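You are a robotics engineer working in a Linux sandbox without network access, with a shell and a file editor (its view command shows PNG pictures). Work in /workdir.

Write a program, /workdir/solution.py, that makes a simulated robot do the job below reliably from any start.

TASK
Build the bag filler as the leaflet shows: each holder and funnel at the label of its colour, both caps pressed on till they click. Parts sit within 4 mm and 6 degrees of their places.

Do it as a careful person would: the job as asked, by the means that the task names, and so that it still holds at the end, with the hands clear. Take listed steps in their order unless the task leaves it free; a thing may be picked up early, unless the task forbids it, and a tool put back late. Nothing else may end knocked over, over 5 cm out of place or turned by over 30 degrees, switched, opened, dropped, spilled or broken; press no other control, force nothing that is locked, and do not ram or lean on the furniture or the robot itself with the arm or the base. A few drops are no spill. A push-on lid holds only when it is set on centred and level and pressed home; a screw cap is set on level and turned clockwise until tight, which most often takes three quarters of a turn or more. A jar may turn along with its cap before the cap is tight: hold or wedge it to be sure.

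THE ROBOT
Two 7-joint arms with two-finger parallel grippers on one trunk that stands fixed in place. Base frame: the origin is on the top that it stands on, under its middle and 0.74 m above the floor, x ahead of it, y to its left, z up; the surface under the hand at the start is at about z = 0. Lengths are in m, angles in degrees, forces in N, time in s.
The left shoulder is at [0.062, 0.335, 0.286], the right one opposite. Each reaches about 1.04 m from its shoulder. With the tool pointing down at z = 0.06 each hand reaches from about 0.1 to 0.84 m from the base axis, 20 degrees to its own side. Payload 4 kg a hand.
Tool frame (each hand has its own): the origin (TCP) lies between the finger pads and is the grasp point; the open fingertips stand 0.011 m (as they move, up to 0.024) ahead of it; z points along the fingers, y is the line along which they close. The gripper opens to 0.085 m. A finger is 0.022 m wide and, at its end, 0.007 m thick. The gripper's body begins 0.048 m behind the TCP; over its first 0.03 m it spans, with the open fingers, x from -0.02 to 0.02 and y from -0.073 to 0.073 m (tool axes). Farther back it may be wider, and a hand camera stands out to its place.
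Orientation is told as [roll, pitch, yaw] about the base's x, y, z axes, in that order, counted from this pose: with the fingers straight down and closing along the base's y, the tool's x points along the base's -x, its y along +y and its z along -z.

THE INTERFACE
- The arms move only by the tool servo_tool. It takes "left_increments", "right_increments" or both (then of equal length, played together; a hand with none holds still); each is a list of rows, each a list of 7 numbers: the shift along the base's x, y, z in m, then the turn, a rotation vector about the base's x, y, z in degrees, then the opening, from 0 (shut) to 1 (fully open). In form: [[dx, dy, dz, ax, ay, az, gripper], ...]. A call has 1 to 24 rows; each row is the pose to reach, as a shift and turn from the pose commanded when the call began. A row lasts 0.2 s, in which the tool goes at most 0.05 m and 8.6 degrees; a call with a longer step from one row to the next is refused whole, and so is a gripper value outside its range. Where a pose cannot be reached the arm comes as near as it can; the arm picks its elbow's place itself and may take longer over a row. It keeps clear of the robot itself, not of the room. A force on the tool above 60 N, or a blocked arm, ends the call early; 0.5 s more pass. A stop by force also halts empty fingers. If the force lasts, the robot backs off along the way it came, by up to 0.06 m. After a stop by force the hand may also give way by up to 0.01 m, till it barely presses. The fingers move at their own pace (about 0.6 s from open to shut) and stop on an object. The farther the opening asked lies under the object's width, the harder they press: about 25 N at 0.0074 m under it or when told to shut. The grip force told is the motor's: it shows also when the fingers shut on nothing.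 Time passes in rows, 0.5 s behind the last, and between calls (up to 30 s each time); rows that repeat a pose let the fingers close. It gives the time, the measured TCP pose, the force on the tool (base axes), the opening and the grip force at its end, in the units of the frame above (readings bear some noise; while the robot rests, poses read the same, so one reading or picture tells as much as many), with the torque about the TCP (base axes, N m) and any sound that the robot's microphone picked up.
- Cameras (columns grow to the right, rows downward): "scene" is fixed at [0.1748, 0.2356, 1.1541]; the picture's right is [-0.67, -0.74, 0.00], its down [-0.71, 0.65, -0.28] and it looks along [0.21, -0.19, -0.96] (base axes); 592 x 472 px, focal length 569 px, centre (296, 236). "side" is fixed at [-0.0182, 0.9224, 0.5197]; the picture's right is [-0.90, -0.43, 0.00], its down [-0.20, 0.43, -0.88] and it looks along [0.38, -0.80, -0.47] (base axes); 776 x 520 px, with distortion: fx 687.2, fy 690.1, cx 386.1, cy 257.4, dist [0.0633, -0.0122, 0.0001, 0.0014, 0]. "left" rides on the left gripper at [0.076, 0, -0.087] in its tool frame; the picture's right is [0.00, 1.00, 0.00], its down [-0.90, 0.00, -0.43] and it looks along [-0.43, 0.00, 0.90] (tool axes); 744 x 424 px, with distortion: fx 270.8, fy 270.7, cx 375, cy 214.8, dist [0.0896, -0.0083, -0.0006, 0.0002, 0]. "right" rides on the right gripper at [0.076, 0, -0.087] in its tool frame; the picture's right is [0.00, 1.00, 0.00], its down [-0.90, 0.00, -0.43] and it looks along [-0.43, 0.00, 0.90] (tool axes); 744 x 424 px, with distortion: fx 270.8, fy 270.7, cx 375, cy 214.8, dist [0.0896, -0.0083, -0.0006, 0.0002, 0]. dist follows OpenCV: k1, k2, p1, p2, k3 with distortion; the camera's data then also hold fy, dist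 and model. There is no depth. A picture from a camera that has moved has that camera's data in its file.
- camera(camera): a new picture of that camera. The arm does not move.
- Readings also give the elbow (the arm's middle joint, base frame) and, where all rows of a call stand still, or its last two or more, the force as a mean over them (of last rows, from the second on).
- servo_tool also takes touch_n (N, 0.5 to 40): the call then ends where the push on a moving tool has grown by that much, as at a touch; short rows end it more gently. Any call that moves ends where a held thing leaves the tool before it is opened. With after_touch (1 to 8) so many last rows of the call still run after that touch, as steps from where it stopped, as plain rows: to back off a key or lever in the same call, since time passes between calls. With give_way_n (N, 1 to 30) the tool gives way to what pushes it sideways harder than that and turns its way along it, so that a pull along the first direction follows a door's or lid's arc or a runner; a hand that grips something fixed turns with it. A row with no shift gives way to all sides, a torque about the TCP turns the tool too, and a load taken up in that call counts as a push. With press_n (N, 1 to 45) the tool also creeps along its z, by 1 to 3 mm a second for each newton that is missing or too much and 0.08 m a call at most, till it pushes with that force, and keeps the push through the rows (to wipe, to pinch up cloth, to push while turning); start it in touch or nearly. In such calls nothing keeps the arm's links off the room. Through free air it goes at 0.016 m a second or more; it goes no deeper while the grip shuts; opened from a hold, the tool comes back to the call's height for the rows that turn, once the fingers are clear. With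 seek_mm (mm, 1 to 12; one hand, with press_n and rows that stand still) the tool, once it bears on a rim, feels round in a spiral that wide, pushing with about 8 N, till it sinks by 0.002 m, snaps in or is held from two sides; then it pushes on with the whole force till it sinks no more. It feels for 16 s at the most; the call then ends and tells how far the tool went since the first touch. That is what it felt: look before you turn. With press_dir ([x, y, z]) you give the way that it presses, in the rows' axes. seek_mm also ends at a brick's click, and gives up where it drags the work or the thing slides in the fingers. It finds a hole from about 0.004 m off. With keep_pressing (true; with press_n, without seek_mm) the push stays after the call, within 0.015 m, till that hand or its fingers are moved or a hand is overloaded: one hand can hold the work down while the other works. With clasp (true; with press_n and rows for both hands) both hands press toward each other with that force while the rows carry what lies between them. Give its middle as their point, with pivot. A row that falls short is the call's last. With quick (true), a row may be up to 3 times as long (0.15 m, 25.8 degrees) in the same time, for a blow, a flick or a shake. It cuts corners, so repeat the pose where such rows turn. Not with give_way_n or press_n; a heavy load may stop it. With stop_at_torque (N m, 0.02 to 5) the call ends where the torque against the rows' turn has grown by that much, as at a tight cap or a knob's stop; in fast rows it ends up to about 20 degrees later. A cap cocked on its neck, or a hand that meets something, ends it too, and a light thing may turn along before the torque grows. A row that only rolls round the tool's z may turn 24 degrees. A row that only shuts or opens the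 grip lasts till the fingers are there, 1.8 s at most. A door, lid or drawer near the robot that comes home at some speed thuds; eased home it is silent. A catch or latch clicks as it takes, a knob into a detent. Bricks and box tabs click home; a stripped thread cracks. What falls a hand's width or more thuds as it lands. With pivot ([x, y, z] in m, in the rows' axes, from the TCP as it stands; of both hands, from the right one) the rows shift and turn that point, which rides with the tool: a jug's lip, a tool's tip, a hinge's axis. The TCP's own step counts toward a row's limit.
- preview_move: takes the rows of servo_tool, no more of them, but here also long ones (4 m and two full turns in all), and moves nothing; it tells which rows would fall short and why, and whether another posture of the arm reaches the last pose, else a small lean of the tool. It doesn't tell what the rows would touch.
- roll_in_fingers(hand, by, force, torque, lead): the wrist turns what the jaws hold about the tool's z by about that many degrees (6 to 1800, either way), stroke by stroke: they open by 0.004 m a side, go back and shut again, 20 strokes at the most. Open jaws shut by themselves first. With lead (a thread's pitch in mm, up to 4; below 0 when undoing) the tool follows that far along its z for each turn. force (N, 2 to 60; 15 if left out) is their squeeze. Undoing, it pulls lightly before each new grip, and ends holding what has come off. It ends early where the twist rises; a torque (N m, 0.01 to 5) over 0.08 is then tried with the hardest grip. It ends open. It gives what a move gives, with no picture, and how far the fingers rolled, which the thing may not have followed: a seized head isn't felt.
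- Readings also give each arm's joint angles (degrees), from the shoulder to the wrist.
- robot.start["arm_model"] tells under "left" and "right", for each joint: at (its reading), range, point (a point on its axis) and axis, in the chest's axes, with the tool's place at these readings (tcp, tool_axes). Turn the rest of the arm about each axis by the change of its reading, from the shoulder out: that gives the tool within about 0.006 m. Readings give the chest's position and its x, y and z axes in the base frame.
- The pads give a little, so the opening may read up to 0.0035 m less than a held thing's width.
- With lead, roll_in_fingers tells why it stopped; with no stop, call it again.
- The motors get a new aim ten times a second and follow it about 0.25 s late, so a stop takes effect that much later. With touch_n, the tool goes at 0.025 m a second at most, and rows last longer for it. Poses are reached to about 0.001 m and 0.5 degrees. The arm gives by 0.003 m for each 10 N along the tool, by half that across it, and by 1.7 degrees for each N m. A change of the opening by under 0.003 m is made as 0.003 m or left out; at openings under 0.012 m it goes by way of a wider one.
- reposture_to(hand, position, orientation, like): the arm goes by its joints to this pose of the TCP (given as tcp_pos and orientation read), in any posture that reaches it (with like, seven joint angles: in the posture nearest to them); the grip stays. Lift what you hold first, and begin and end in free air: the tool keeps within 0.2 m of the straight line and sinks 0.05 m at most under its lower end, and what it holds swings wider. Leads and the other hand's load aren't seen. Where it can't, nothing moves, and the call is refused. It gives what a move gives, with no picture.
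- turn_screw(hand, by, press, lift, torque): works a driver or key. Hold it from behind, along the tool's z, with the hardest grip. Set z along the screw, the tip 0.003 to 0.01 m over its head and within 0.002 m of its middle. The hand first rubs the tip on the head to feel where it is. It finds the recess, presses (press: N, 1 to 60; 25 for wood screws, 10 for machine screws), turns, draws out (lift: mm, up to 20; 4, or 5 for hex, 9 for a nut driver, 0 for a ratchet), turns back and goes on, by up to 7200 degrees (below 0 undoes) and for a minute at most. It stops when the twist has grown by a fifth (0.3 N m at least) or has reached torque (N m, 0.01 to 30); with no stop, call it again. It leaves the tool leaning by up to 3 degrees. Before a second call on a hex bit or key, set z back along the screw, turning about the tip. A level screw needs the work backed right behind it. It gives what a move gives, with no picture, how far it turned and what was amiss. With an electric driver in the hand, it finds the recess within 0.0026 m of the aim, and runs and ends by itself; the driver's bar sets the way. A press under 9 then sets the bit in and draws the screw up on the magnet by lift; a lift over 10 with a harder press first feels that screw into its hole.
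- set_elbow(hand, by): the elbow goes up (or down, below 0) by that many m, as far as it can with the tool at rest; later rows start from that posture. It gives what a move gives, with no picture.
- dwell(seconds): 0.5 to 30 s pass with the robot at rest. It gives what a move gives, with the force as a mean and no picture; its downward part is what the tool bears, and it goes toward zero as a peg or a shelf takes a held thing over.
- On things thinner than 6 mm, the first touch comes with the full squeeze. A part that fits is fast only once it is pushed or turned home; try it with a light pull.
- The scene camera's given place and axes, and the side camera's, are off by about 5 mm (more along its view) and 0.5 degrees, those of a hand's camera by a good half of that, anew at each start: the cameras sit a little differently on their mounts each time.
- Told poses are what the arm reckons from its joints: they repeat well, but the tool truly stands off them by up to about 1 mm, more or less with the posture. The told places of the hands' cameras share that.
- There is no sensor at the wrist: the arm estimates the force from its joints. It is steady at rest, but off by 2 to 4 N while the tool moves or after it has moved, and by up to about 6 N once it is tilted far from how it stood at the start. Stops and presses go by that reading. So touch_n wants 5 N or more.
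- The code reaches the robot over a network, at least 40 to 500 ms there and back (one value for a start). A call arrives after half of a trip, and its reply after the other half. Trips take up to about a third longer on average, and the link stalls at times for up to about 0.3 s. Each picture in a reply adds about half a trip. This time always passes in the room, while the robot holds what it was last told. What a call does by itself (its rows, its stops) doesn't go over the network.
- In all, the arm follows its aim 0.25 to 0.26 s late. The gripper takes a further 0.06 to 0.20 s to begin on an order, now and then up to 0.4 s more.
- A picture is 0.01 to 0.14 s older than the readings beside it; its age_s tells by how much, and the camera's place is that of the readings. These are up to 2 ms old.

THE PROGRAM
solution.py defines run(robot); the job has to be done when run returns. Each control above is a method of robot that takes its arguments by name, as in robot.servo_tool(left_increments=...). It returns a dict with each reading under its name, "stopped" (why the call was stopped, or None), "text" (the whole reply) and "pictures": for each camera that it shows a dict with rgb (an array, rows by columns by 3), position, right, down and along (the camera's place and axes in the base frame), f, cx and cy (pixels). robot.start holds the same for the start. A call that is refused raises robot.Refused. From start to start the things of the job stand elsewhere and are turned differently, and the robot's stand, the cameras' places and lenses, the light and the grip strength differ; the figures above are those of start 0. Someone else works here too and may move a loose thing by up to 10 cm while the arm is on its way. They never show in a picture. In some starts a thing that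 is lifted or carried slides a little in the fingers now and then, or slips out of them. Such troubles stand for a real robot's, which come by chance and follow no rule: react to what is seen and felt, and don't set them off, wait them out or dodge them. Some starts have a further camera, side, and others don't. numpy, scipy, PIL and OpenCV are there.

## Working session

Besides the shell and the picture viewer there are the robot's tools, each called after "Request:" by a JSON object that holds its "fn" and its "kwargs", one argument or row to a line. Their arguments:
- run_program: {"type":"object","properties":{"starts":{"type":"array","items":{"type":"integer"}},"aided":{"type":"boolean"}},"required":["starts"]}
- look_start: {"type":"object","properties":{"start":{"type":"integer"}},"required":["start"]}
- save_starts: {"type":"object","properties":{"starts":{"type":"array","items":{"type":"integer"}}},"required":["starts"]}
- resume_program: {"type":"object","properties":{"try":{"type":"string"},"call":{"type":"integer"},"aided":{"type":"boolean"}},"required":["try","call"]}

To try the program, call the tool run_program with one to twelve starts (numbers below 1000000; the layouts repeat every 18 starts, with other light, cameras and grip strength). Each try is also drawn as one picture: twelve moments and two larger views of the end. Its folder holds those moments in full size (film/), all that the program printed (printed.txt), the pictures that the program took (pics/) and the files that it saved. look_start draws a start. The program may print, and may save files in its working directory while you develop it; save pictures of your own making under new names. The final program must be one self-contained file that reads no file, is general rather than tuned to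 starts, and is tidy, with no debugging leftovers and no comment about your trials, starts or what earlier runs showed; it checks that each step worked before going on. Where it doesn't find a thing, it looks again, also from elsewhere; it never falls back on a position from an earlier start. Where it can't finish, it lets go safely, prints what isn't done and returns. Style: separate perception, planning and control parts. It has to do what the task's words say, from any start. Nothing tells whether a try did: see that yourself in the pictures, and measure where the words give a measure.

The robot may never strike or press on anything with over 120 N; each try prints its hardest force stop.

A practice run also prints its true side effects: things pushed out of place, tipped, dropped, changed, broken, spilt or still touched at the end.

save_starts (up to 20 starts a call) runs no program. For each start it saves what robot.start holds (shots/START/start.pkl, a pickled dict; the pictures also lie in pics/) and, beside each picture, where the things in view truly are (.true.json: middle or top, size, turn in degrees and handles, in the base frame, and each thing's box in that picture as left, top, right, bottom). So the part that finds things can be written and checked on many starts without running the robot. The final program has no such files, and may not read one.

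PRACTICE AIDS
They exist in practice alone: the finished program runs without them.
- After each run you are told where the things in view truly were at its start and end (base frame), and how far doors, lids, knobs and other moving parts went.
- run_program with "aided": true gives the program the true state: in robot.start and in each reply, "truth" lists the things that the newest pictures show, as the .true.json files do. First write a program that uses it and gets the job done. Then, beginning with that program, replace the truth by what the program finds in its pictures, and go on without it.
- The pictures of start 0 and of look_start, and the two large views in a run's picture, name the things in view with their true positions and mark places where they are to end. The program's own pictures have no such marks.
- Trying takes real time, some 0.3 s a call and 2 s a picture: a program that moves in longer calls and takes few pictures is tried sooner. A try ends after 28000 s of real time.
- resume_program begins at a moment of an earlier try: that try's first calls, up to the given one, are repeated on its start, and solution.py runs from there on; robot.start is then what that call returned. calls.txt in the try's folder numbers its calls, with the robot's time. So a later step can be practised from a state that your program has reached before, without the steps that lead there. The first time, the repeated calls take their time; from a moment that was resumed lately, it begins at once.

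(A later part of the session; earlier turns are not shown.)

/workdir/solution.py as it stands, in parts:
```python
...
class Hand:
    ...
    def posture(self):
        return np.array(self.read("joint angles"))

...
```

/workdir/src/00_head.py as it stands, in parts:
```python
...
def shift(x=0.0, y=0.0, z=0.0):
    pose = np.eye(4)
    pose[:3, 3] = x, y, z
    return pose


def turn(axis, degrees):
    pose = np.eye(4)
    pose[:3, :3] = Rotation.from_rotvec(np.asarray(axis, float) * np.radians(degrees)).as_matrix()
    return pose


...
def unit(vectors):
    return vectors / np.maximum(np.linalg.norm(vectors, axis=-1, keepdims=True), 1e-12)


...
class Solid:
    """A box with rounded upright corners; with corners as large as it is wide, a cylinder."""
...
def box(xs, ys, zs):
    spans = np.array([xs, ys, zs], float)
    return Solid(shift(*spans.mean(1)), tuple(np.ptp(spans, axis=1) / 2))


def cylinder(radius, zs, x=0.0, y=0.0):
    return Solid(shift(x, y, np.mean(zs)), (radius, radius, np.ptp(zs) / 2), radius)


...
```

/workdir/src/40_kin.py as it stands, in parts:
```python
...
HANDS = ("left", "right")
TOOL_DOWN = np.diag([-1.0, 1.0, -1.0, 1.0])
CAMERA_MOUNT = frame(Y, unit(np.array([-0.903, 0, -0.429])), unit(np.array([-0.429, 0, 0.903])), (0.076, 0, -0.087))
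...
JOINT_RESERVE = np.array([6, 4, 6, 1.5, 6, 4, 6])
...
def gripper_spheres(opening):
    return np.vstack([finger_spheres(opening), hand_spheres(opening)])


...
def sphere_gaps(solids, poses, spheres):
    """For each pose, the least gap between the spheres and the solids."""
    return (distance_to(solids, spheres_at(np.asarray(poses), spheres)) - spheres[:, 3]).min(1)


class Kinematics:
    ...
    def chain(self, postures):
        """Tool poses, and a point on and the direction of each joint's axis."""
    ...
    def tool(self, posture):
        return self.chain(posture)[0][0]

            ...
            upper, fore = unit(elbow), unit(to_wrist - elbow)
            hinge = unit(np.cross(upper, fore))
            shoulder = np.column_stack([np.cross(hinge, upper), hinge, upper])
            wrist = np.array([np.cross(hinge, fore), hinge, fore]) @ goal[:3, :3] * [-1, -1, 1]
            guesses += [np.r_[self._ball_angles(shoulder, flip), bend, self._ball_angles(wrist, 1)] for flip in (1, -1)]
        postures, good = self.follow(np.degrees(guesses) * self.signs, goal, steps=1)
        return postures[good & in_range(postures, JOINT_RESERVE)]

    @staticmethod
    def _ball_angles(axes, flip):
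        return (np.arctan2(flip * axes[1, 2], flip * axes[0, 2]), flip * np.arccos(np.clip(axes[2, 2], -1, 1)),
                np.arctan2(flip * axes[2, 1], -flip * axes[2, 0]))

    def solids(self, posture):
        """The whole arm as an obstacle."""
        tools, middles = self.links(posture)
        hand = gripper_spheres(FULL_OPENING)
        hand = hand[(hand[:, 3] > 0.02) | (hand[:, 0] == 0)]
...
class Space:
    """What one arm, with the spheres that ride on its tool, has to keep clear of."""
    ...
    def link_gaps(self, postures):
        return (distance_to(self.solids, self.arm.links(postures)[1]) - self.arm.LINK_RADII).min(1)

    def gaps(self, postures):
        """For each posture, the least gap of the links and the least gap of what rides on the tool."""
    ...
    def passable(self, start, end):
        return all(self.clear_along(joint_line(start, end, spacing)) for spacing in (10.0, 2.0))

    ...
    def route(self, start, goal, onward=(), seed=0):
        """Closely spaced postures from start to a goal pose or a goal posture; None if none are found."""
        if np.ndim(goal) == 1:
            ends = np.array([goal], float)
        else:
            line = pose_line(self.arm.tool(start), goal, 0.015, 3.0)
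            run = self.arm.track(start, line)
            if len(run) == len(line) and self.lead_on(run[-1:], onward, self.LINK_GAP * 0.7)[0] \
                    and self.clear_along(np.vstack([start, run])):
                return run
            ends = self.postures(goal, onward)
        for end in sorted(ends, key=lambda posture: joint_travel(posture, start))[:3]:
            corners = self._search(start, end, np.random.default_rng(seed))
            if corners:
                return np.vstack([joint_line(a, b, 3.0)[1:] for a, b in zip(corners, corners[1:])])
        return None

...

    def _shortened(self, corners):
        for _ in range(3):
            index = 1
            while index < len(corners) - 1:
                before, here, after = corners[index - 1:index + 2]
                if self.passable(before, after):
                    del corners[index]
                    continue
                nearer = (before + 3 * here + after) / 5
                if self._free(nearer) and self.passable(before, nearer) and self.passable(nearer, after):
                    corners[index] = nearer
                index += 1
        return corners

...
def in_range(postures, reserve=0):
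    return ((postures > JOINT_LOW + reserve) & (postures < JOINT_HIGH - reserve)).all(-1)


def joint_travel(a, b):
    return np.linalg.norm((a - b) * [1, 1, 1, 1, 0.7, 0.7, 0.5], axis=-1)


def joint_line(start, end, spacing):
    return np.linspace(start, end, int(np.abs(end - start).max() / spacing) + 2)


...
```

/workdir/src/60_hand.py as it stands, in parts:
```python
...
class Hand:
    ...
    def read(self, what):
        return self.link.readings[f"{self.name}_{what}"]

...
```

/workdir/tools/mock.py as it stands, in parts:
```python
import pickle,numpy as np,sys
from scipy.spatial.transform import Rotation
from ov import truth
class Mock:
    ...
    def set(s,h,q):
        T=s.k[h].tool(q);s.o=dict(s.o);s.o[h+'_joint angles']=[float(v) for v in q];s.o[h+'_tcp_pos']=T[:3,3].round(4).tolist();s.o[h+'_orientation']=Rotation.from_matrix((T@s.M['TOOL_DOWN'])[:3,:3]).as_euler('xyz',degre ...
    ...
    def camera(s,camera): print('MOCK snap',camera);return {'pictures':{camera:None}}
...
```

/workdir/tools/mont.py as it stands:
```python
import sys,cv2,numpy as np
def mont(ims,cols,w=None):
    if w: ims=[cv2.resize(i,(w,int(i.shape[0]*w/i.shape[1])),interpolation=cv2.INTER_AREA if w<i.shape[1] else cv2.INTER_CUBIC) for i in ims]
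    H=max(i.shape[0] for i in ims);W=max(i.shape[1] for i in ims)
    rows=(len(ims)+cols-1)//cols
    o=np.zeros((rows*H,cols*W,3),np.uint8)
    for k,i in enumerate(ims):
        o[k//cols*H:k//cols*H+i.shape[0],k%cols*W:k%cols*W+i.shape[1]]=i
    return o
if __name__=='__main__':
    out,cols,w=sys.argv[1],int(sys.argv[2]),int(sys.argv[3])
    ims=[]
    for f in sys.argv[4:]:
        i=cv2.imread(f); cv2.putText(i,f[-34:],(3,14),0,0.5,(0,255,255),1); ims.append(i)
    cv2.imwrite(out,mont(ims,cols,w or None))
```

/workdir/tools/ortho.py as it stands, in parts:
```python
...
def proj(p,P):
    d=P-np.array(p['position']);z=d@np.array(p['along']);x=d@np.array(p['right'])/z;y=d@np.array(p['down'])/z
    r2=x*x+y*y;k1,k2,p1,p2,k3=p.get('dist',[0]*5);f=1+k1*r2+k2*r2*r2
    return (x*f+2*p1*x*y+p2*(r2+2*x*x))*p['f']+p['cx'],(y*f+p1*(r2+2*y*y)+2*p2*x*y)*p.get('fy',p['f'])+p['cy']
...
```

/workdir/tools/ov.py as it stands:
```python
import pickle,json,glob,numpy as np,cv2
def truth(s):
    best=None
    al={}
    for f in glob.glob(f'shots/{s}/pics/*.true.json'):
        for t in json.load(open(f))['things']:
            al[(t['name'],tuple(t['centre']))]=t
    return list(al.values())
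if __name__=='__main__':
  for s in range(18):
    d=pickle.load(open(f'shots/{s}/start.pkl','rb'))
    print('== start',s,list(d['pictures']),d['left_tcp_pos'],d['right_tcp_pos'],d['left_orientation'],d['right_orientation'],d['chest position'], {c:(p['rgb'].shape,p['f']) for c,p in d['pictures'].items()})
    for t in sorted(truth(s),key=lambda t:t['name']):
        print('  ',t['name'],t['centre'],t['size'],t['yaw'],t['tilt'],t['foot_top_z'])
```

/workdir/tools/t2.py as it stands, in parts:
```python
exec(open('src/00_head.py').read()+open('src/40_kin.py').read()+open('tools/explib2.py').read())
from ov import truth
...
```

View /workdir/view/a.png

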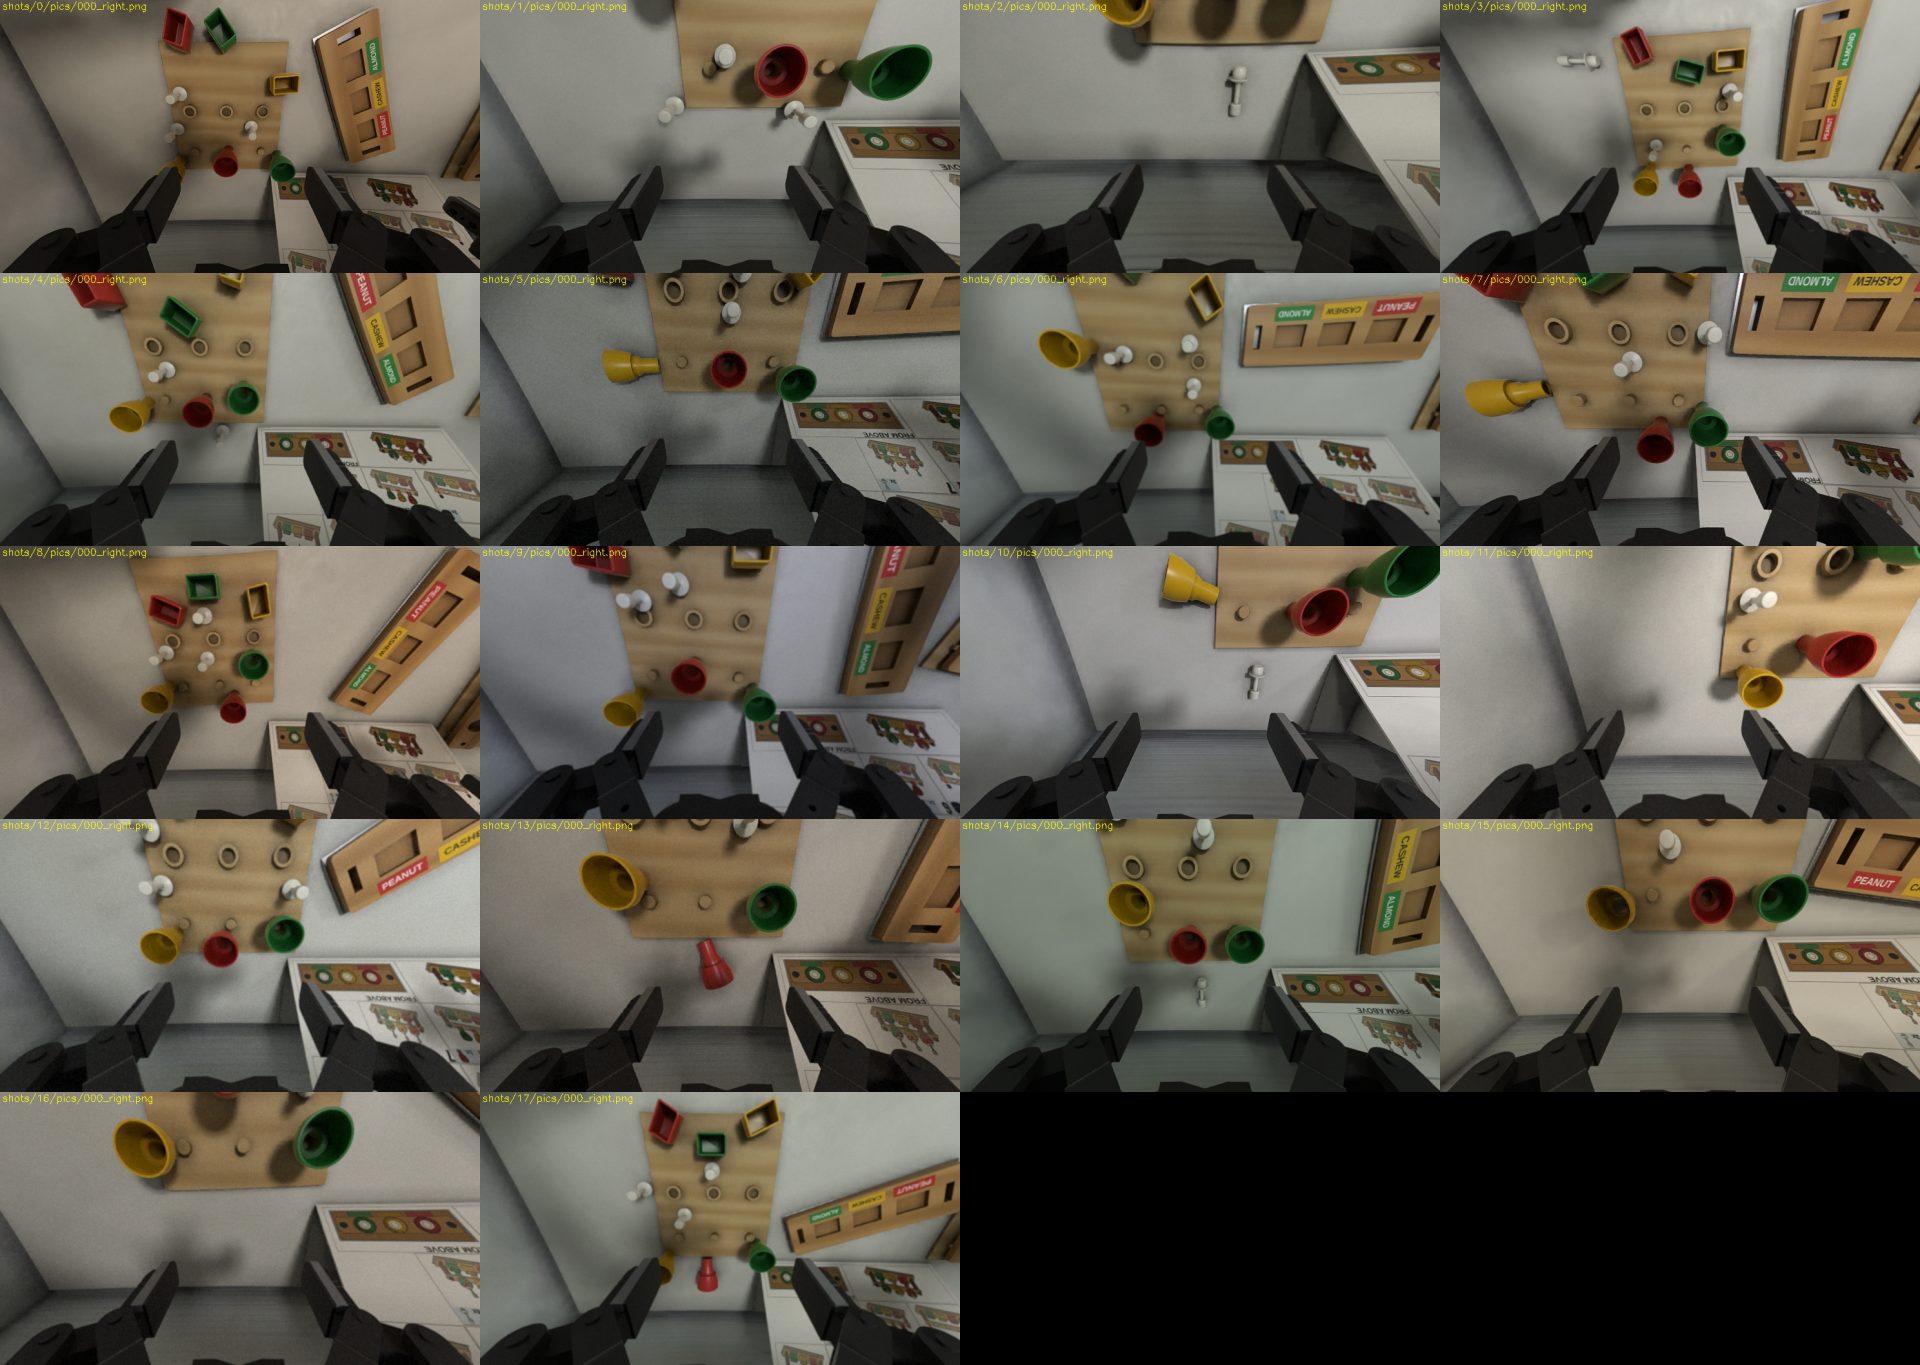

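```bash
cd /workdir; python3 - <<'EOF'
s=open('src/40_kin.py').read()
a=s.index("        for end in sorted(ends, key=lambda posture: joint_travel(posture, start))[:3]:")
b=s.index("    def _shortened(self, corners):")
new='''        if not len(ends):
            return None
        corners = self._search(start, ends, np.random.default_rng(seed))
        return corners and np.vstack([joint_line(a, b, 3.0)[1:] for a, b in itertools.pairwise(corners)])

    def _search(self, start, ends, chance):
        """The corners of a short free path through a net of postures, whose strands are checked as needed."""
        nearest = ends[np.argmin(joint_travel(ends, start))]
        if self.passable(start, nearest):
            return [start, nearest]
        nodes = np.vstack([start, ends, self._samples(start, ends, chance)])
        lengths = joint_travel(nodes[:, None], nodes[None]) + 5
        near = lengths <= np.quantile(lengths, 0.12, axis=1)
        net, checked = np.where(near | near.T, lengths, 0), set()
        for _ in range(400):
            totals, before = dijkstra(csr_matrix(net), indices=0, return_predecessors=True)
            path = [1 + np.argmin(totals[1:1 + len(ends)])]
            if np.isinf(totals[path[0]]):
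                return None
            while path[-1]:
                path.append(before[path[-1]])
            blocked = [(a, b) for a, b in itertools.pairwise(path)
                       if (a, b) not in checked and not self.passable(nodes[a], nodes[b])]
            if not blocked:
                return self._shortened(list(nodes[path[::-1]]))
            checked.update(itertools.pairwise(path))
            for a, b in blocked:
                net[a, b] = net[b, a] = 0
        return None

    def _samples(self, start, ends, chance, count=3000):
        """Free postures scattered between start and ends, the tool pointing much as it does there."""
        ends = ends[chance.choice(len(ends), count, p=softmax(-joint_travel(ends, start) / 80))]
        shares, spreads = chance.uniform(size=(count, 1)), chance.uniform(4, 45, (count, 1))
        postures = start + shares * (ends - start) + spreads * chance.normal(size=(count, 7)) * [1, 1, 1, 0.6, 0, 0, 0.3]
        aims = (1 - shares) * self.arm.tool(start)[:3, 2] + shares * self.arm.chain(ends)[0][:, :3, 2]
        postures = self.arm.aimed(postures, aims + 0.15 * chance.normal(size=(count, 3)))
        postures = postures[in_range(postures, 2 * JOINT_RESERVE)]
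        postures = postures[self.link_gaps(postures) > self.LINK_GAP + 0.005]
        return postures[self._free(postures)][:350]

    def _free(self, postures):
        links, riders = self.gaps(postures)
        return (links > self.LINK_GAP) & (riders > self.gap)

'''
s=s[:a]+new+s[b:]
s=s.replace("if self._free(nearer) and self.passable","if self._free(nearer)[0] and self.passable")
s=s.replace('''    @staticmethod
    def _ball_angles''','''    def aimed(self, postures, directions):
        """The postures with their wrists bent so that the tool points along the directions."""
        straight = self.chain(postures * [1, 1, 1, 1, 0, 0, 0])[0][:, :3, :3] * [-1, -1, 1]
        x, y, z = np.einsum("nij,ni->jn", straight, unit(directions))
        wrists = np.degrees(np.column_stack([np.arctan2(y, x), np.arccos(np.clip(z, -1, 1))])) * self.signs[4:6]
        return np.hstack([postures[:, :4], wrists, postures[:, 6:]])

    @staticmethod
    def _ball_angles''')
open('src/40_kin.py','w').write(s)
h=open('src/00_head.py').read()
h=h.replace("from scipy.spatial.transform import Rotation\n","from scipy.sparse import csr_matrix\nfrom scipy.sparse.csgraph import dijkstra\nfrom scipy.spatial.transform import Rotation\nfrom scipy.special import softmax\n")
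open('src/00_head.py','w').write(h)
EOF
cat > tools/explib3.py <<'EOF'
import pickle,time
def tpose(t): return shift(*t['centre'])@turn(Z,t['yaw'])
def room(side=-0.5):
    return [box((-1,1),(-1,1.5),(-0.1,0)),box((0.255,1),(-1,1.5),(0.657,0.68)),box((0.65,1),(-1,1.5),(0,1)),box((-1,1),(-1,side),(0,1)),
       box((-0.11,0.075),(-0.055,0.055),(0,0.135)),Solid(shift(-0.085,0,0.44)@turn(Y,-12.4),(0.03,0.03,0.33),0.03)]
def truth_solids(things):
    s=room([t['centre'][1]-0.76 for t in things if 'leaflet' in t['name']][0])
    for t in things:
        if 'leaflet' in t['name']: s.append(Solid(shift(*t['centre'])@turn(Y,36)@shift(0.05),(0.055,0.21,0.165)))
        elif t['tilt']>30: s.append(cylinder(0.05,(0,0.06),*t['centre'][:2]))
        else: s.append(Solid(tpose(t),tuple(np.array(t['size'])/2)))
    return s
def blind_solids():
    return room()+[box((0.05,0.7),(-0.6,0.9),(0,0.15)),Solid(shift(0.55,0.12,0.133)@turn(Y,36)@shift(0.05),(0.055,0.38,0.165))]
def view_pose(target,dist,az,lean,beta=10):
    R=turn(Z,az)@turn(Y,-lean)@TOOL_DOWN;C=R@CAMERA_MOUNT
    ray=C[:3,2]*np.cos(np.radians(beta))-C[:3,1]*np.sin(np.radians(beta))
    return shift(*(np.array(target)-dist*ray-C[:3,3]))@R
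PARK={'left':np.array([-60.,-12,0,124,0,68,0]),'right':np.array([-15.,-12,0,124,0,68,0])}
class LogLink(Link):
    def call(s,c,**a):
        t=s.readings['time'];o=super().call(c,**a)
        h=a.get('hand') or ('left' if 'left_increments' in a else 'right')
        LOG.append(' '.join(map(str,(' ',c[:5],h,len(a.get(h+'_increments',[])),round(o['time']-t,1),o[h+'_tcp_pos'],np.round(o[h+'_joint angles']).astype(int),'F',o[h+'_force'],o[h+'_grip_width'],(o['stopped'] or '')[:90],{k:v for k,v in o.items() if k not in s.robot.start and 'allow' not in k and 'mean' not in k and 'stopped' not in k} or ''))))
        if o['stopped'] and 'changed by as much' not in o['stopped']: print(LOG[-1])
        return o
LOG=[]
class Rig:
    def __init__(s,robot):
        s.r=robot;s.link=LogLink(robot);s.h={h:Hand(s.link,h) for h in HANDS};s.things=list(robot.start['truth']);s.log=[];s.load={h:np.zeros((0,4)) for h in HANDS};s.blind=True
    def space(s,h):
        o=s.h[HANDS[h=='left']];os=o.arm.solids(o.posture)
        return Space(s.h[h].arm,(blind_solids() if s.blind else truth_solids(s.things))+os,np.vstack([gripper_spheres(s.h[h].opening),s.load[h]]))
    def travel(s,h,T,onward=()):
        sp=s.space(h)
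        if np.ndim(T)==2 and sphere_gaps(sp.solids,[T],sp.riders)[0]<0.012: return False
        return s.h[h].travel(sp,T,onward)
    def snap(s,h,tag):
        o=s.r.camera(camera=h);s.log.append(dict(tag=tag,hand=h,pic=o['pictures'][h],truth=o.get('truth'),tools={k:s.h[k].pose for k in HANDS},w={k:s.h[k].opening for k in HANDS},q={k:s.h[k].posture for k in HANDS}))
        for t in o.get('truth') or []:
            same=[u for u in s.things if u['name']==t['name']];n={'stopper':3,'upright':2,'locking cap':2}.get(t['name'],1)
            d=[np.linalg.norm(np.subtract(u['centre'],t['centre'])) for u in same]
            if same and (min(d)<0.005 or len(same)>=n): s.things.remove(same[int(np.argmin(d))])
            s.things.append(t)
    def save(s): pickle.dump(s.log,open('log.pkl','wb'));open('moves.txt','w').write('\n'.join(LOG))
    def find(s,name,i=0): return [t for t in s.things if t['name']==name][i]
EOF
cat > tools/exp_survey.py <<'EOF'
ST={'right':[(0.42,-0.34,180),(0.42,-0.14,180),(0.42,0.06,180),(0.28,0.02,180),(0.28,-0.16,180),(0.28,-0.36,180),(0.33,-0.36,90),(0.33,-0.2,90),(0.33,-0.04,90)],
    'left':[(0.42,0.2,180),(0.42,0.45,180),(0.42,0.68,180),(0.28,0.7,180),(0.28,0.48,180),(0.28,0.24,180),(0.33,0.22,270),(0.33,0.4,270),(0.33,0.58,270)]}
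def run(robot):
    g=Rig(robot)
    def look(h,target,az,tag,dists=(0.24,0.28),leans=(0,15,30,-10)):
        for d,da,lean in sorted(itertools.product(dists,(0,20,-20,40,-40),leans),key=lambda c:c[0]*300+abs(c[1])+abs(c[2]-leans[0])):
            if g.travel(h,view_pose(target,d,az+da,lean)): g.snap(h,tag);return True
        print('no view',h,tag,az)
    if not g.travel('left',PARK['left']): print('no park')
    for h in ('right','left'):
        for x,y,yaw in ST[h]:
            if g.travel(h,shift(x,y,0.21)@turn(Z,yaw)@TOOL_DOWN): g.snap(h,'survey')
            else: print('no',h,x,y,yaw)
        if not g.travel(h,PARK[h]): print('no park',h)
    g.blind=False
    for h in ('left','right'):
        b=g.find('filler base')
        for az in ((90,180,270) if h=='right' else (270,180,90)): look(h,b['centre'],az,'base')
        for t in list(g.things):
            if (t['centre'][1]>b['centre'][1]+0.1)==(h=='left') and t['tilt']>20 and 'leaflet' not in t['name']:
                for az in (120,240): look(h,t['centre'],az,'odd '+t['name'],(0.17,0.2,0.25),(20,0,35))
        if not g.travel(h,PARK[h]): print('no park',h)
    g.save()
EOF
cat src/00_head.py src/40_kin.py src/60_hand.py tools/explib3.py tools/exp_survey.py > solution.py; for s in 0 5 9 10; do echo == $s; ( time python3 tools/mock.py $s ) 2>&1 | grep -v "MOCK snap" | grep -v '^$' | grep -v "user\|sys"; wc -l /tmp/moves.txt; grep -c repos /tmp/moves.txt; done
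```

```text
== 0
real	0m4.600s
72 /tmp/moves.txt
21
== 5
real	0m5.188s
88 /tmp/moves.txt
26
== 9
no park
real	0m5.839s
77 /tmp/moves.txt
26
== 10
real	0m7.978s
103 /tmp/moves.txt
36
```

```bash
cd /workdir; grep "== start" view/ov.txt | cut -c1-110; cat > /tmp/t.py <<'EOF'
import runpy,sys,numpy as np
sys.path.insert(0,'tools')
from mock import Mock
M=runpy.run_path('solution.py')
for n in range(18):
    g=M['Rig'](Mock(n,M))
    print(n,[(h,np.round(g.space(h).gaps(g.h[h].posture),3).ravel().tolist(),g.h[h].posture.round().tolist()) for h in g.h],g.travel('left',M['PARK']['left']))
EOF
python3 /tmp/t.py
```

```text
== start 0 ['scene', 'right', 'left', 'side'] [0.3747, 0.0412, 0.2712] [0.2889, -0.2412, 0.3431] [-0.1, -0.1, 
== start 1 ['scene', 'right', 'left', 'side'] [0.4302, 0.1628, 0.2528] [0.4879, -0.2395, 0.2256] [0.0, 0.0, 0.
== start 2 ['scene', 'right', 'left', 'side'] [0.3553, 0.1231, 0.2244] [0.5481, -0.2649, 0.2243] [0.0, 0.0, 0.
== start 3 ['scene', 'right', 'left', 'side'] [0.5351, 0.0981, 0.2254] [0.2753, -0.2562, 0.3283] [0.0, -0.1, 0
== start 4 ['scene', 'right', 'left', 'side'] [0.3162, 0.7305, 0.274] [0.373, -0.0473, 0.2988] [0.1, 0.0, 0.1]
== start 5 ['scene', 'right', 'left', 'side'] [0.4492, 0.0982, 0.2242] [0.4618, -0.2867, 0.2771] [0.0, 0.0, 0.
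== start 6 ['scene', 'right', 'left', 'side'] [0.5274, 0.2585, 0.2911] [0.3527, -0.1311, 0.3012] [0.1, 0.0, 0.
== start 7 ['scene', 'right', 'left', 'side'] [0.335, 0.1711, 0.2605] [0.3502, -0.1384, 0.2244] [0.0, 0.0, 0.0
== start 8 ['scene', 'right', 'left', 'side'] [0.4583, 0.036, 0.2251] [0.2939, -0.2345, 0.3215] [0.0, 0.0, 0.0
== start 9 ['scene', 'right', 'left', 'side'] [0.5491, 0.4522, 0.2249] [0.3759, -0.0149, 0.2584] [0.1, 0.0, 0.
== start 10 ['scene', 'right', 'left', 'side'] [0.4498, 0.0962, 0.2242] [0.4498, -0.4374, 0.2663] [0.1, 0.0, 0
== start 11 ['scene', 'right', 'left', 'side'] [0.3733, 0.047, 0.293] [0.4539, -0.4864, 0.2244] [0.0, 0.0, 0.0
== start 12 ['scene', 'right', 'left', 'side'] [0.5043, 0.2021, 0.2256] [0.4315, -0.1619, 0.2627] [-0.1, 0.0, 
== start 13 ['scene', 'right', 'left', 'side'] [0.366, 0.0888, 0.2256] [0.4123, -0.2041, 0.2253] [0.0, -0.1, 0
== start 14 ['scene', 'right', 'left', 'side'] [0.4996, 0.2143, 0.2257] [0.4197, -0.1876, 0.2558] [0.0, -0.1, 
== start 15 ['scene', 'right', 'left', 'side'] [0.5342, 0.0947, 0.225] [0.4858, -0.3668, 0.2456] [0.0, 0.1, -0
== start 16 ['scene', 'right', 'left', 'side'] [0.5506, 0.3122, 0.2783] [0.5082, -0.1927, 0.2253] [0.1, -0.1, 
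== start 17 ['scene', 'right', 'left', 'side'] [0.4428, 0.1239, 0.2614] [0.3136, -0.2073, 0.3244] [0.0, 0.0, 0
0 [('left', [-0.037, 0.072], [24.0, 20.0, -26.0, 91.0, 9.0, 71.0, 128.0]), ('right', [-0.041, 0.003], [87.0, -18.0, 48.0, 109.0, 13.0, 83.0, 138.0])] True
1 [('left', [-0.041, 0.072], [-8.0, 22.0, -44.0, 96.0, 16.0, 68.0, 139.0]), ('right', [-0.035, 0.063], [-27.0, 36.0, -64.0, 94.0, 34.0, 72.0, 137.0])] True
2 [('left', [-0.004, 0.062], [18.0, 14.0, -21.0, 108.0, 6.0, 59.0, 139.0]), ('right', [-0.047, 0.036], [-27.0, 45.0, -68.0, 82.0, 42.0, 80.0, 139.0])] True
3 [('left', [-0.033, 0.047], [15.0, 35.0, -20.0, 75.0, 12.0, 72.0, 145.0]), ('right', [-0.035, 0.018], [78.0, -18.0, 42.0, 113.0, 12.0, 81.0, 141.0])] False
4 [('left', [-0.014, 0.072], [-46.0, 24.0, 18.0, 82.0, -8.0, 74.0, -116.0]), ('right', [0.004, 0.047], [-3.0, 48.0, -96.0, 87.0, 49.0, 96.0, 91.0])] True
5 [('left', [-0.055, 0.062], [12.0, 27.0, -29.0, 91.0, 14.0, 66.0, 137.0]), ('right', [-0.088, 0.069], [-42.0, 40.0, -85.0, 93.0, 40.0, 84.0, 134.0])] True
6 [('left', [0.012, 0.055], [147.0, -58.0, 78.0, 81.0, 59.0, 105.0, 124.0]), ('right', [-0.025, 0.045], [26.0, 8.0, -10.0, 100.0, 1.0, 73.0, 144.0])] True
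7 [('left', [-0.006, 0.072], [2.0, 6.0, -31.0, 110.0, 4.0, 65.0, 146.0]), ('right', [-0.004, 0.063], [9.0, 13.0, -29.0, 110.0, 8.0, 59.0, 138.0])] True
8 [('left', [-0.046, 0.063], [23.0, 31.0, -21.0, 83.0, 11.0, 69.0, 134.0]), ('right', [-0.022, 0.024], [77.0, -13.0, 45.0, 112.0, 9.0, 78.0, 145.0])] False
9 [('left', [-0.04, 0.034], [11.0, 34.0, 43.0, 82.0, -24.0, 73.0, -146.0]), ('right', [-0.024, 0.072], [42.0, 21.0, -4.0, 89.0, 1.0, 70.0, 134.0])] False
10 [('left', [-0.029, 0.062], [39.0, 24.0, 11.0, 92.0, -5.0, 64.0, 154.0]), ('right', [-0.185, -0.014], [112.0, -49.0, 82.0, 98.0, 48.0, 90.0, 146.0])] True
11 [('left', [-0.034, 0.053], [31.0, 18.0, -15.0, 89.0, 5.0, 74.0, 133.0]), ('right', [-0.043, -0.062], [10.0, 24.0, 44.0, 99.0, -18.0, 65.0, -140.0])] True
12 [('left', [-0.039, 0.064], [-16.0, 35.0, -53.0, 89.0, 29.0, 71.0, 139.0]), ('right', [-0.046, 0.072], [-5.0, 21.0, -41.0, 95.0, 14.0, 70.0, 142.0])] True
13 [('left', [-0.024, 0.063], [20.0, 18.0, -23.0, 103.0, 8.0, 61.0, 134.0]), ('right', [-0.037, 0.063], [-14.0, 19.0, -43.0, 105.0, 15.0, 61.0, 145.0])] True
14 [('left', [-0.042, 0.064], [-19.0, 34.0, -55.0, 90.0, 29.0, 71.0, 139.0]), ('right', [-0.044, 0.072], [-13.0, 20.0, -46.0, 99.0, 15.0, 68.0, 143.0])] True
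15 [('left', [-0.033, 0.047], [17.0, 35.0, -16.0, 75.0, 9.0, 72.0, 147.0]), ('right', [-0.032, 0.057], [32.0, 25.0, 54.0, 96.0, -22.0, 70.0, -153.0])] False
16 [('left', [0.011, 0.04], [-34.0, 47.0, -78.0, 76.0, 45.0, 91.0, 142.0]), ('right', [-0.043, 0.063], [-12.0, 34.0, -47.0, 88.0, 26.0, 70.0, 141.0])] True
17 [('left', [-0.046, 0.072], [19.0, 20.0, -13.0, 91.0, 5.0, 69.0, 147.0]), ('right', [-0.035, 0.021], [38.0, -4.0, 11.0, 107.0, 1.0, 77.0, 153.0])] True
```

```bash
cd /workdir; cat > /tmp/t.py <<'EOF'
import sys,pickle,cv2,numpy as np
sys.path.insert(0,'tools')
from ortho import proj
from mont import mont
ims=[]
for s in range(18):
    d=pickle.load(open(f'shots/{s}/start.pkl','rb'));p=d['pictures']['scene'];im=p['rgb'][...,::-1].copy()
    for x,c in ((0.37,(0,255,0)),(0.32,(0,255,255)),(0.27,(0,0,255))):
        P=np.array([(x,y,0.68) for y in np.arange(-0.6,0.9,0.03)]);u,v=proj(p,P)
        for a,b in zip(u,v):
            if abs(a)<2000 and abs(b)<2000: cv2.circle(im,(int(a),int(b)),2,c,-1)
    cv2.putText(im,f"{s} {np.round(p['position'],2)}",(3,20),0,0.8,(255,255,0),2);ims.append(im)
print({k:v for k,v in d['pictures']['left'].items() if k!='rgb'})
cv2.imwrite('view/a.png',mont(ims,5,390))
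EOF
rm -f view/a.png; python3 /tmp/t.py
```

```text
{'position': array([0.366 , 0.1244, 0.3488]), 'right': array([0.0014, 1.    , 0.0014]), 'down': array([ 0.9028, -0.0018,  0.4299]), 'along': array([ 4.299e-01,  6.000e-04, -9.028e-01]), 'f': 270.8, 'cx': 375.0, 'cy': 214.8, 'fy': 270.7, 'dist': array([ 0.0896, -0.0083, -0.0006,  0.0002,  0.    ]), 'model': 'radial', 'age_s': 0.034}
```

View /workdir/view/a.png

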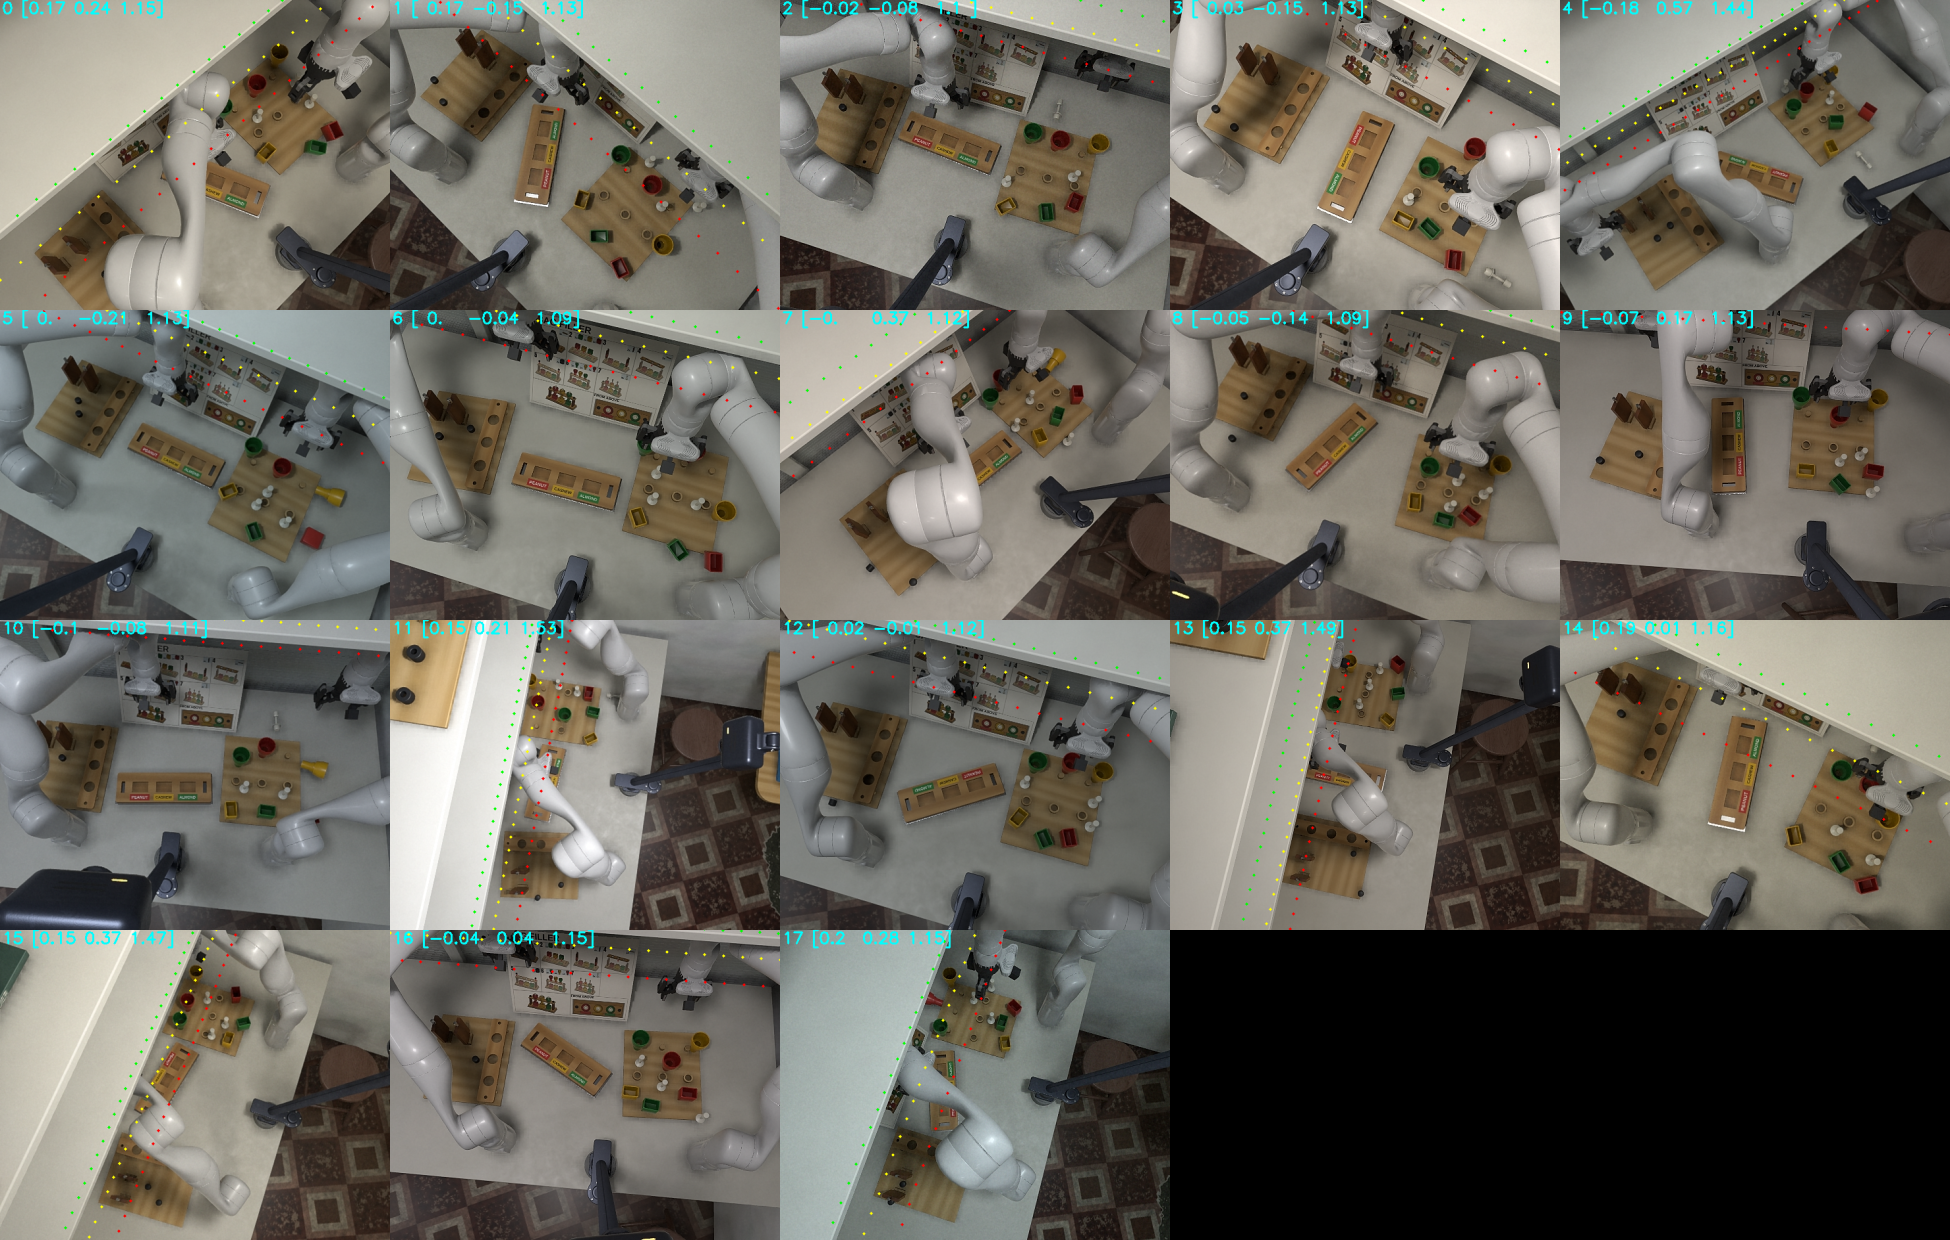

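```bash
cd /workdir; cat > /tmp/t.py <<'EOF'
import sys,pickle,cv2,numpy as np
sys.path.insert(0,'tools')
from ortho import proj
from ov import truth
from scipy import ndimage
def prof(p,xs,ys,z,rows=None):
    x,y=np.meshgrid(xs,ys,indexing='ij');P=np.stack([x,y,x*0+z],-1);u,v=proj(p,P)
    dep=(P-p['position'])@p['along'];H,W=p['rgb'].shape[:2]
    ok=(u>2)&(u<W-3)&(v>2)&(v<H-3)&(dep>0.05)
    g=np.log(p['rgb'].astype('f').mean(2)+15);im=cv2.remap(g,u.astype('f'),v.astype('f'),cv2.INTER_LINEAR)
    im[~ok]=np.nan;return im
import warnings;warnings.simplefilter('ignore')
for s in range(18):
    d=pickle.load(open(f'shots/{s}/start.pkl','rb'));lf=[t for t in truth(s) if 'leaflet' in t['name']][0]
    xs=np.arange(0.2,0.45,0.002);im=prof(d['pictures']['scene'],xs,np.arange(-0.6,0.9,0.005),0.68)
    g=np.nanmedian(im[2:]-im[:-2],1);g[np.isfinite(im[2:]-im[:-2]).sum(1)<20]=0;pk=[(round(xs[i+1],3),round(float(g[i]),2)) for i in np.argsort(-np.abs(g)) if abs(g[i])==np.abs(g[max(i-2,0):i+3]).max()][:3]
    xs=np.arange(0.56,0.85,0.002);im=prof(d['pictures']['right'],xs,np.arange(lf['centre'][1]-0.7,lf['centre'][1]-0.25,0.005),0)
    g=np.nanmedian(im[4:]-im[:-4],1);i=np.nanargmin(g)
    ys=np.arange(-0.9,-0.4,0.002);im=prof(d['pictures']['right'],np.arange(0.2,0.65,0.005),ys,0).T;g2=np.nanmedian(im[4:]-im[:-4],1);j=np.nanargmax(np.abs(g2))
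    print(s,'leaflet',lf['centre'][:2],lf['yaw'],'wall',round(xs[i+2],3),round(g[i],2),'side',round(ys[j+2],3),round(g2[j],2),'shelf',[(float(a),b) for a,b in pk])
EOF
python3 /tmp/t.py
```

```text
0 leaflet [0.62, 0.05] -90.0 wall 0.724 -0.53 side -0.698 0.45 shelf [(0.36, 0.32), (0.32, 0.04), (0.278, -0.03)]
1 leaflet [0.621, 0.153] -91.0 wall 0.716 -0.51 side -0.592 0.43 shelf [(0.348, 0.16), (0.354, 0.15), (0.324, -0.02)]
2 leaflet [0.57, 0.1] -90.0 wall 0.666 -0.4 side -0.644 0.38 shelf [(0.298, 1.01), (0.31, 0.26), (0.244, -0.18)]
3 leaflet [0.612, 0.086] -89.0 wall 0.716 -0.55 side -0.698 0.47 shelf [(0.336, 0.73), (0.296, -0.39), (0.348, 0.25)]Traceback (most recent call last):
  File "/tmp/t.py", line 14, in <module>
    d=pickle.load(open(f'shots/{s}/start.pkl','rb'));lf=[t for t in truth(s) if 'leaflet' in t['name']][0]
                                                        ~~~~~~~~~~~~~~~~~~~~~~~~~~~~~~~~~~~~~~~~~~~~~~~^^^
IndexError: list index out of range
```

```bash
cd /workdir; sed -i "s/lf=\[t for t in truth(s) if 'leaflet' in t\['name'\]\]\[0\]/lf=([t for t in truth(s) if 'leaflet' in t['name']]+[dict(centre=[0,0.25],yaw=0)])[0]/" /tmp/t.py; python3 /tmp/t.py; grep -A17 "== start 4 " view/ov.txt | cut -c1-100; grep -c leaflet view/ov.txt; awk '/== start/{if(n)print s,n;s=$3;n=0;next}{n++}END{print s,n}' view/ov.txt | tr '\n' ';'
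```

```text
0 leaflet [0.62, 0.05] -90.0 wall 0.724 -0.53 side -0.698 0.45 shelf [(0.36, 0.32), (0.32, 0.04), (0.278, -0.03)]
1 leaflet [0.621, 0.153] -91.0 wall 0.716 -0.51 side -0.592 0.43 shelf [(0.348, 0.16), (0.354, 0.15), (0.324, -0.02)]
2 leaflet [0.57, 0.1] -90.0 wall 0.666 -0.4 side -0.644 0.38 shelf [(0.298, 1.01), (0.31, 0.26), (0.244, -0.18)]
3 leaflet [0.612, 0.086] -89.0 wall 0.716 -0.55 side -0.698 0.47 shelf [(0.336, 0.73), (0.296, -0.39), (0.348, 0.25)]
4 leaflet [0, 0.25] 0 wall 0.718 -0.41 side -0.546 0.52 shelf [(0.352, 0.57), (0.364, 0.22), (0.296, -0.07)]
5 leaflet [0.62, 0.05] -90.0 wall 0.714 -0.58 side -0.686 0.54 shelf [(0.352, 0.56), (0.366, 0.2), (0.332, -0.04)]
6 leaflet [0.62, 0.1] -90.0 wall 0.72 -0.28 side -0.64 0.42 shelf [(0.34, 0.98), (0.356, 0.26), (0.334, -0.24)]
7 leaflet [0, 0.25] 0 wall 0.662 -0.3 side -0.65 0.43 shelf [(0.3, 0.72), (0.262, -0.33), (0.312, 0.28)]
8 leaflet [0.62, 0.05] -90.0 wall 0.72 -0.5 side -0.698 0.45 shelf [(0.348, 0.65), (0.364, 0.21), (0.314, -0.19)]
9 leaflet [0.621, 0.251] -89.0 wall 0.71 -0.39 side -0.49 0.41 shelf [(0.286, -0.04), (0.248, 0.02), (0.258, 0.02)]
10 leaflet [0.573, 0.028] -90.0 wall 0.668 -0.54 side -0.696 0.42 shelf [(0.28, 0.79), (0.296, 0.24), (0.262, -0.04)]
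11 leaflet [0.62, 0.05] -90.0 wall 0.714 -0.38 side -0.42 -0.72 shelf [(0.348, 0.49), (0.234, -0.03), (0.214, -0.01)]
12 leaflet [0.62, 0.15] -90.0 wall 0.718 -0.5 side -0.602 0.47 shelf [(0.346, 0.74), (0.36, 0.26), (0.338, -0.09)]
13 leaflet [0.57, 0.1] -90.0 wall 0.666 -0.47 side -0.644 0.44 shelf [(0.31, 0.53), (0.432, -0.17), (0.418, 0.16)]
14 leaflet [0.623, 0.172] -89.0 wall 0.722 -0.46 side -0.598 0.51 shelf [(0.348, 0.28), (0.354, 0.22), (0.328, 0.02)]
15 leaflet [0.62, 0.0] -90.0 wall 0.72 -0.43 side -0.748 0.49 shelf [(0.352, 0.33), (0.244, -0.03), (0.34, 0.03)]
16 leaflet [0.62, 0.15] -90.0 wall 0.724 -0.46 side -0.604 0.46 shelf [(0.348, 0.79), (0.36, 0.21), (0.272, -0.13)]
17 leaflet [0.62, 0.1] -90.0 wall 0.724 -0.37 side -0.65 0.43 shelf [(0.362, 0.24), (0.29, -0.04), (0.26, -0.04)]
== start 4 ['scene', 'right', 'left', 'side'] [0.3162, 0.7305, 0.274] [0.373, -0.0473, 0.2988] [0.1,
   filler base [0.297, 0.222, 0.013] [0.33, 0.11, 0.026] 34.0 0 [0.0, 0.026]
   funnel board [0.35, -0.13, 0.012] [0.27, 0.32, 0.024] -90.0 0 [0.0, 0.024]
   funnel deck [0.333, 0.494, 0.021] [0.308, 0.058, 0.01] -1.0 0 [0.016, 0.026]
   green bag holder [0.288, -0.148, 0.034] [0.052, 0.036, 0.052] 54.0 0 [0.008, 0.06]
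   green funnel [0.417, -0.045, 0.05] [0.059, 0.059, 0.084] -113.0 0 [0.008, 0.092]
   locking cap [0.316, 0.621, 0.018] [0.023, 0.023, 0.019] -173.0 0 [0.008, 0.027]
   locking cap [0.328, 0.563, 0.018] [0.023, 0.023, 0.019] -136.0 0 [0.008, 0.027]
   red bag holder [0.251, -0.277, 0.032] [0.052, 0.036, 0.052] 17.0 15 [0.0, 0.063]
   red funnel [0.445, -0.13, 0.05] [0.059, 0.059, 0.084] -90.0 0 [0.008, 0.092]
   stopper [0.377, -0.198, 0.047] [0.031, 0.031, 0.078] 37.0 0 [0.008, 0.086]
   stopper [0.114, -0.136, 0.013] [0.031, 0.031, 0.078] 97.0 97 [-0.013, 0.039]
   stopper [0.526, -0.095, 0.039] [0.031, 0.031, 0.078] -8.0 0 [0.0, 0.078]
   upright [0.406, 0.673, 0.078] [0.012, 0.058, 0.14] -91.0 0 [0.008, 0.148]
   upright [0.405, 0.598, 0.078] [0.012, 0.058, 0.14] -91.0 0 [0.008, 0.148]
   yellow bag holder [0.215, -0.058, 0.034] [0.052, 0.036, 0.052] 163.0 0 [0.008, 0.06]
   yellow funnel [0.455, -0.26, 0.05] [0.059, 0.059, 0.084] 4.0 0 [0.008, 0.092]
== start 5 ['scene', 'right', 'left', 'side'] [0.4492, 0.0982, 0.2242] [0.4618, -0.2867, 0.2771] [0.
16
0 16;1 16;2 16;3 16;4 16;5 16;6 16;7 16;8 16;9 16;10 16;11 16;12 16;13 16;14 16;15 16;16 16;17 16;
```

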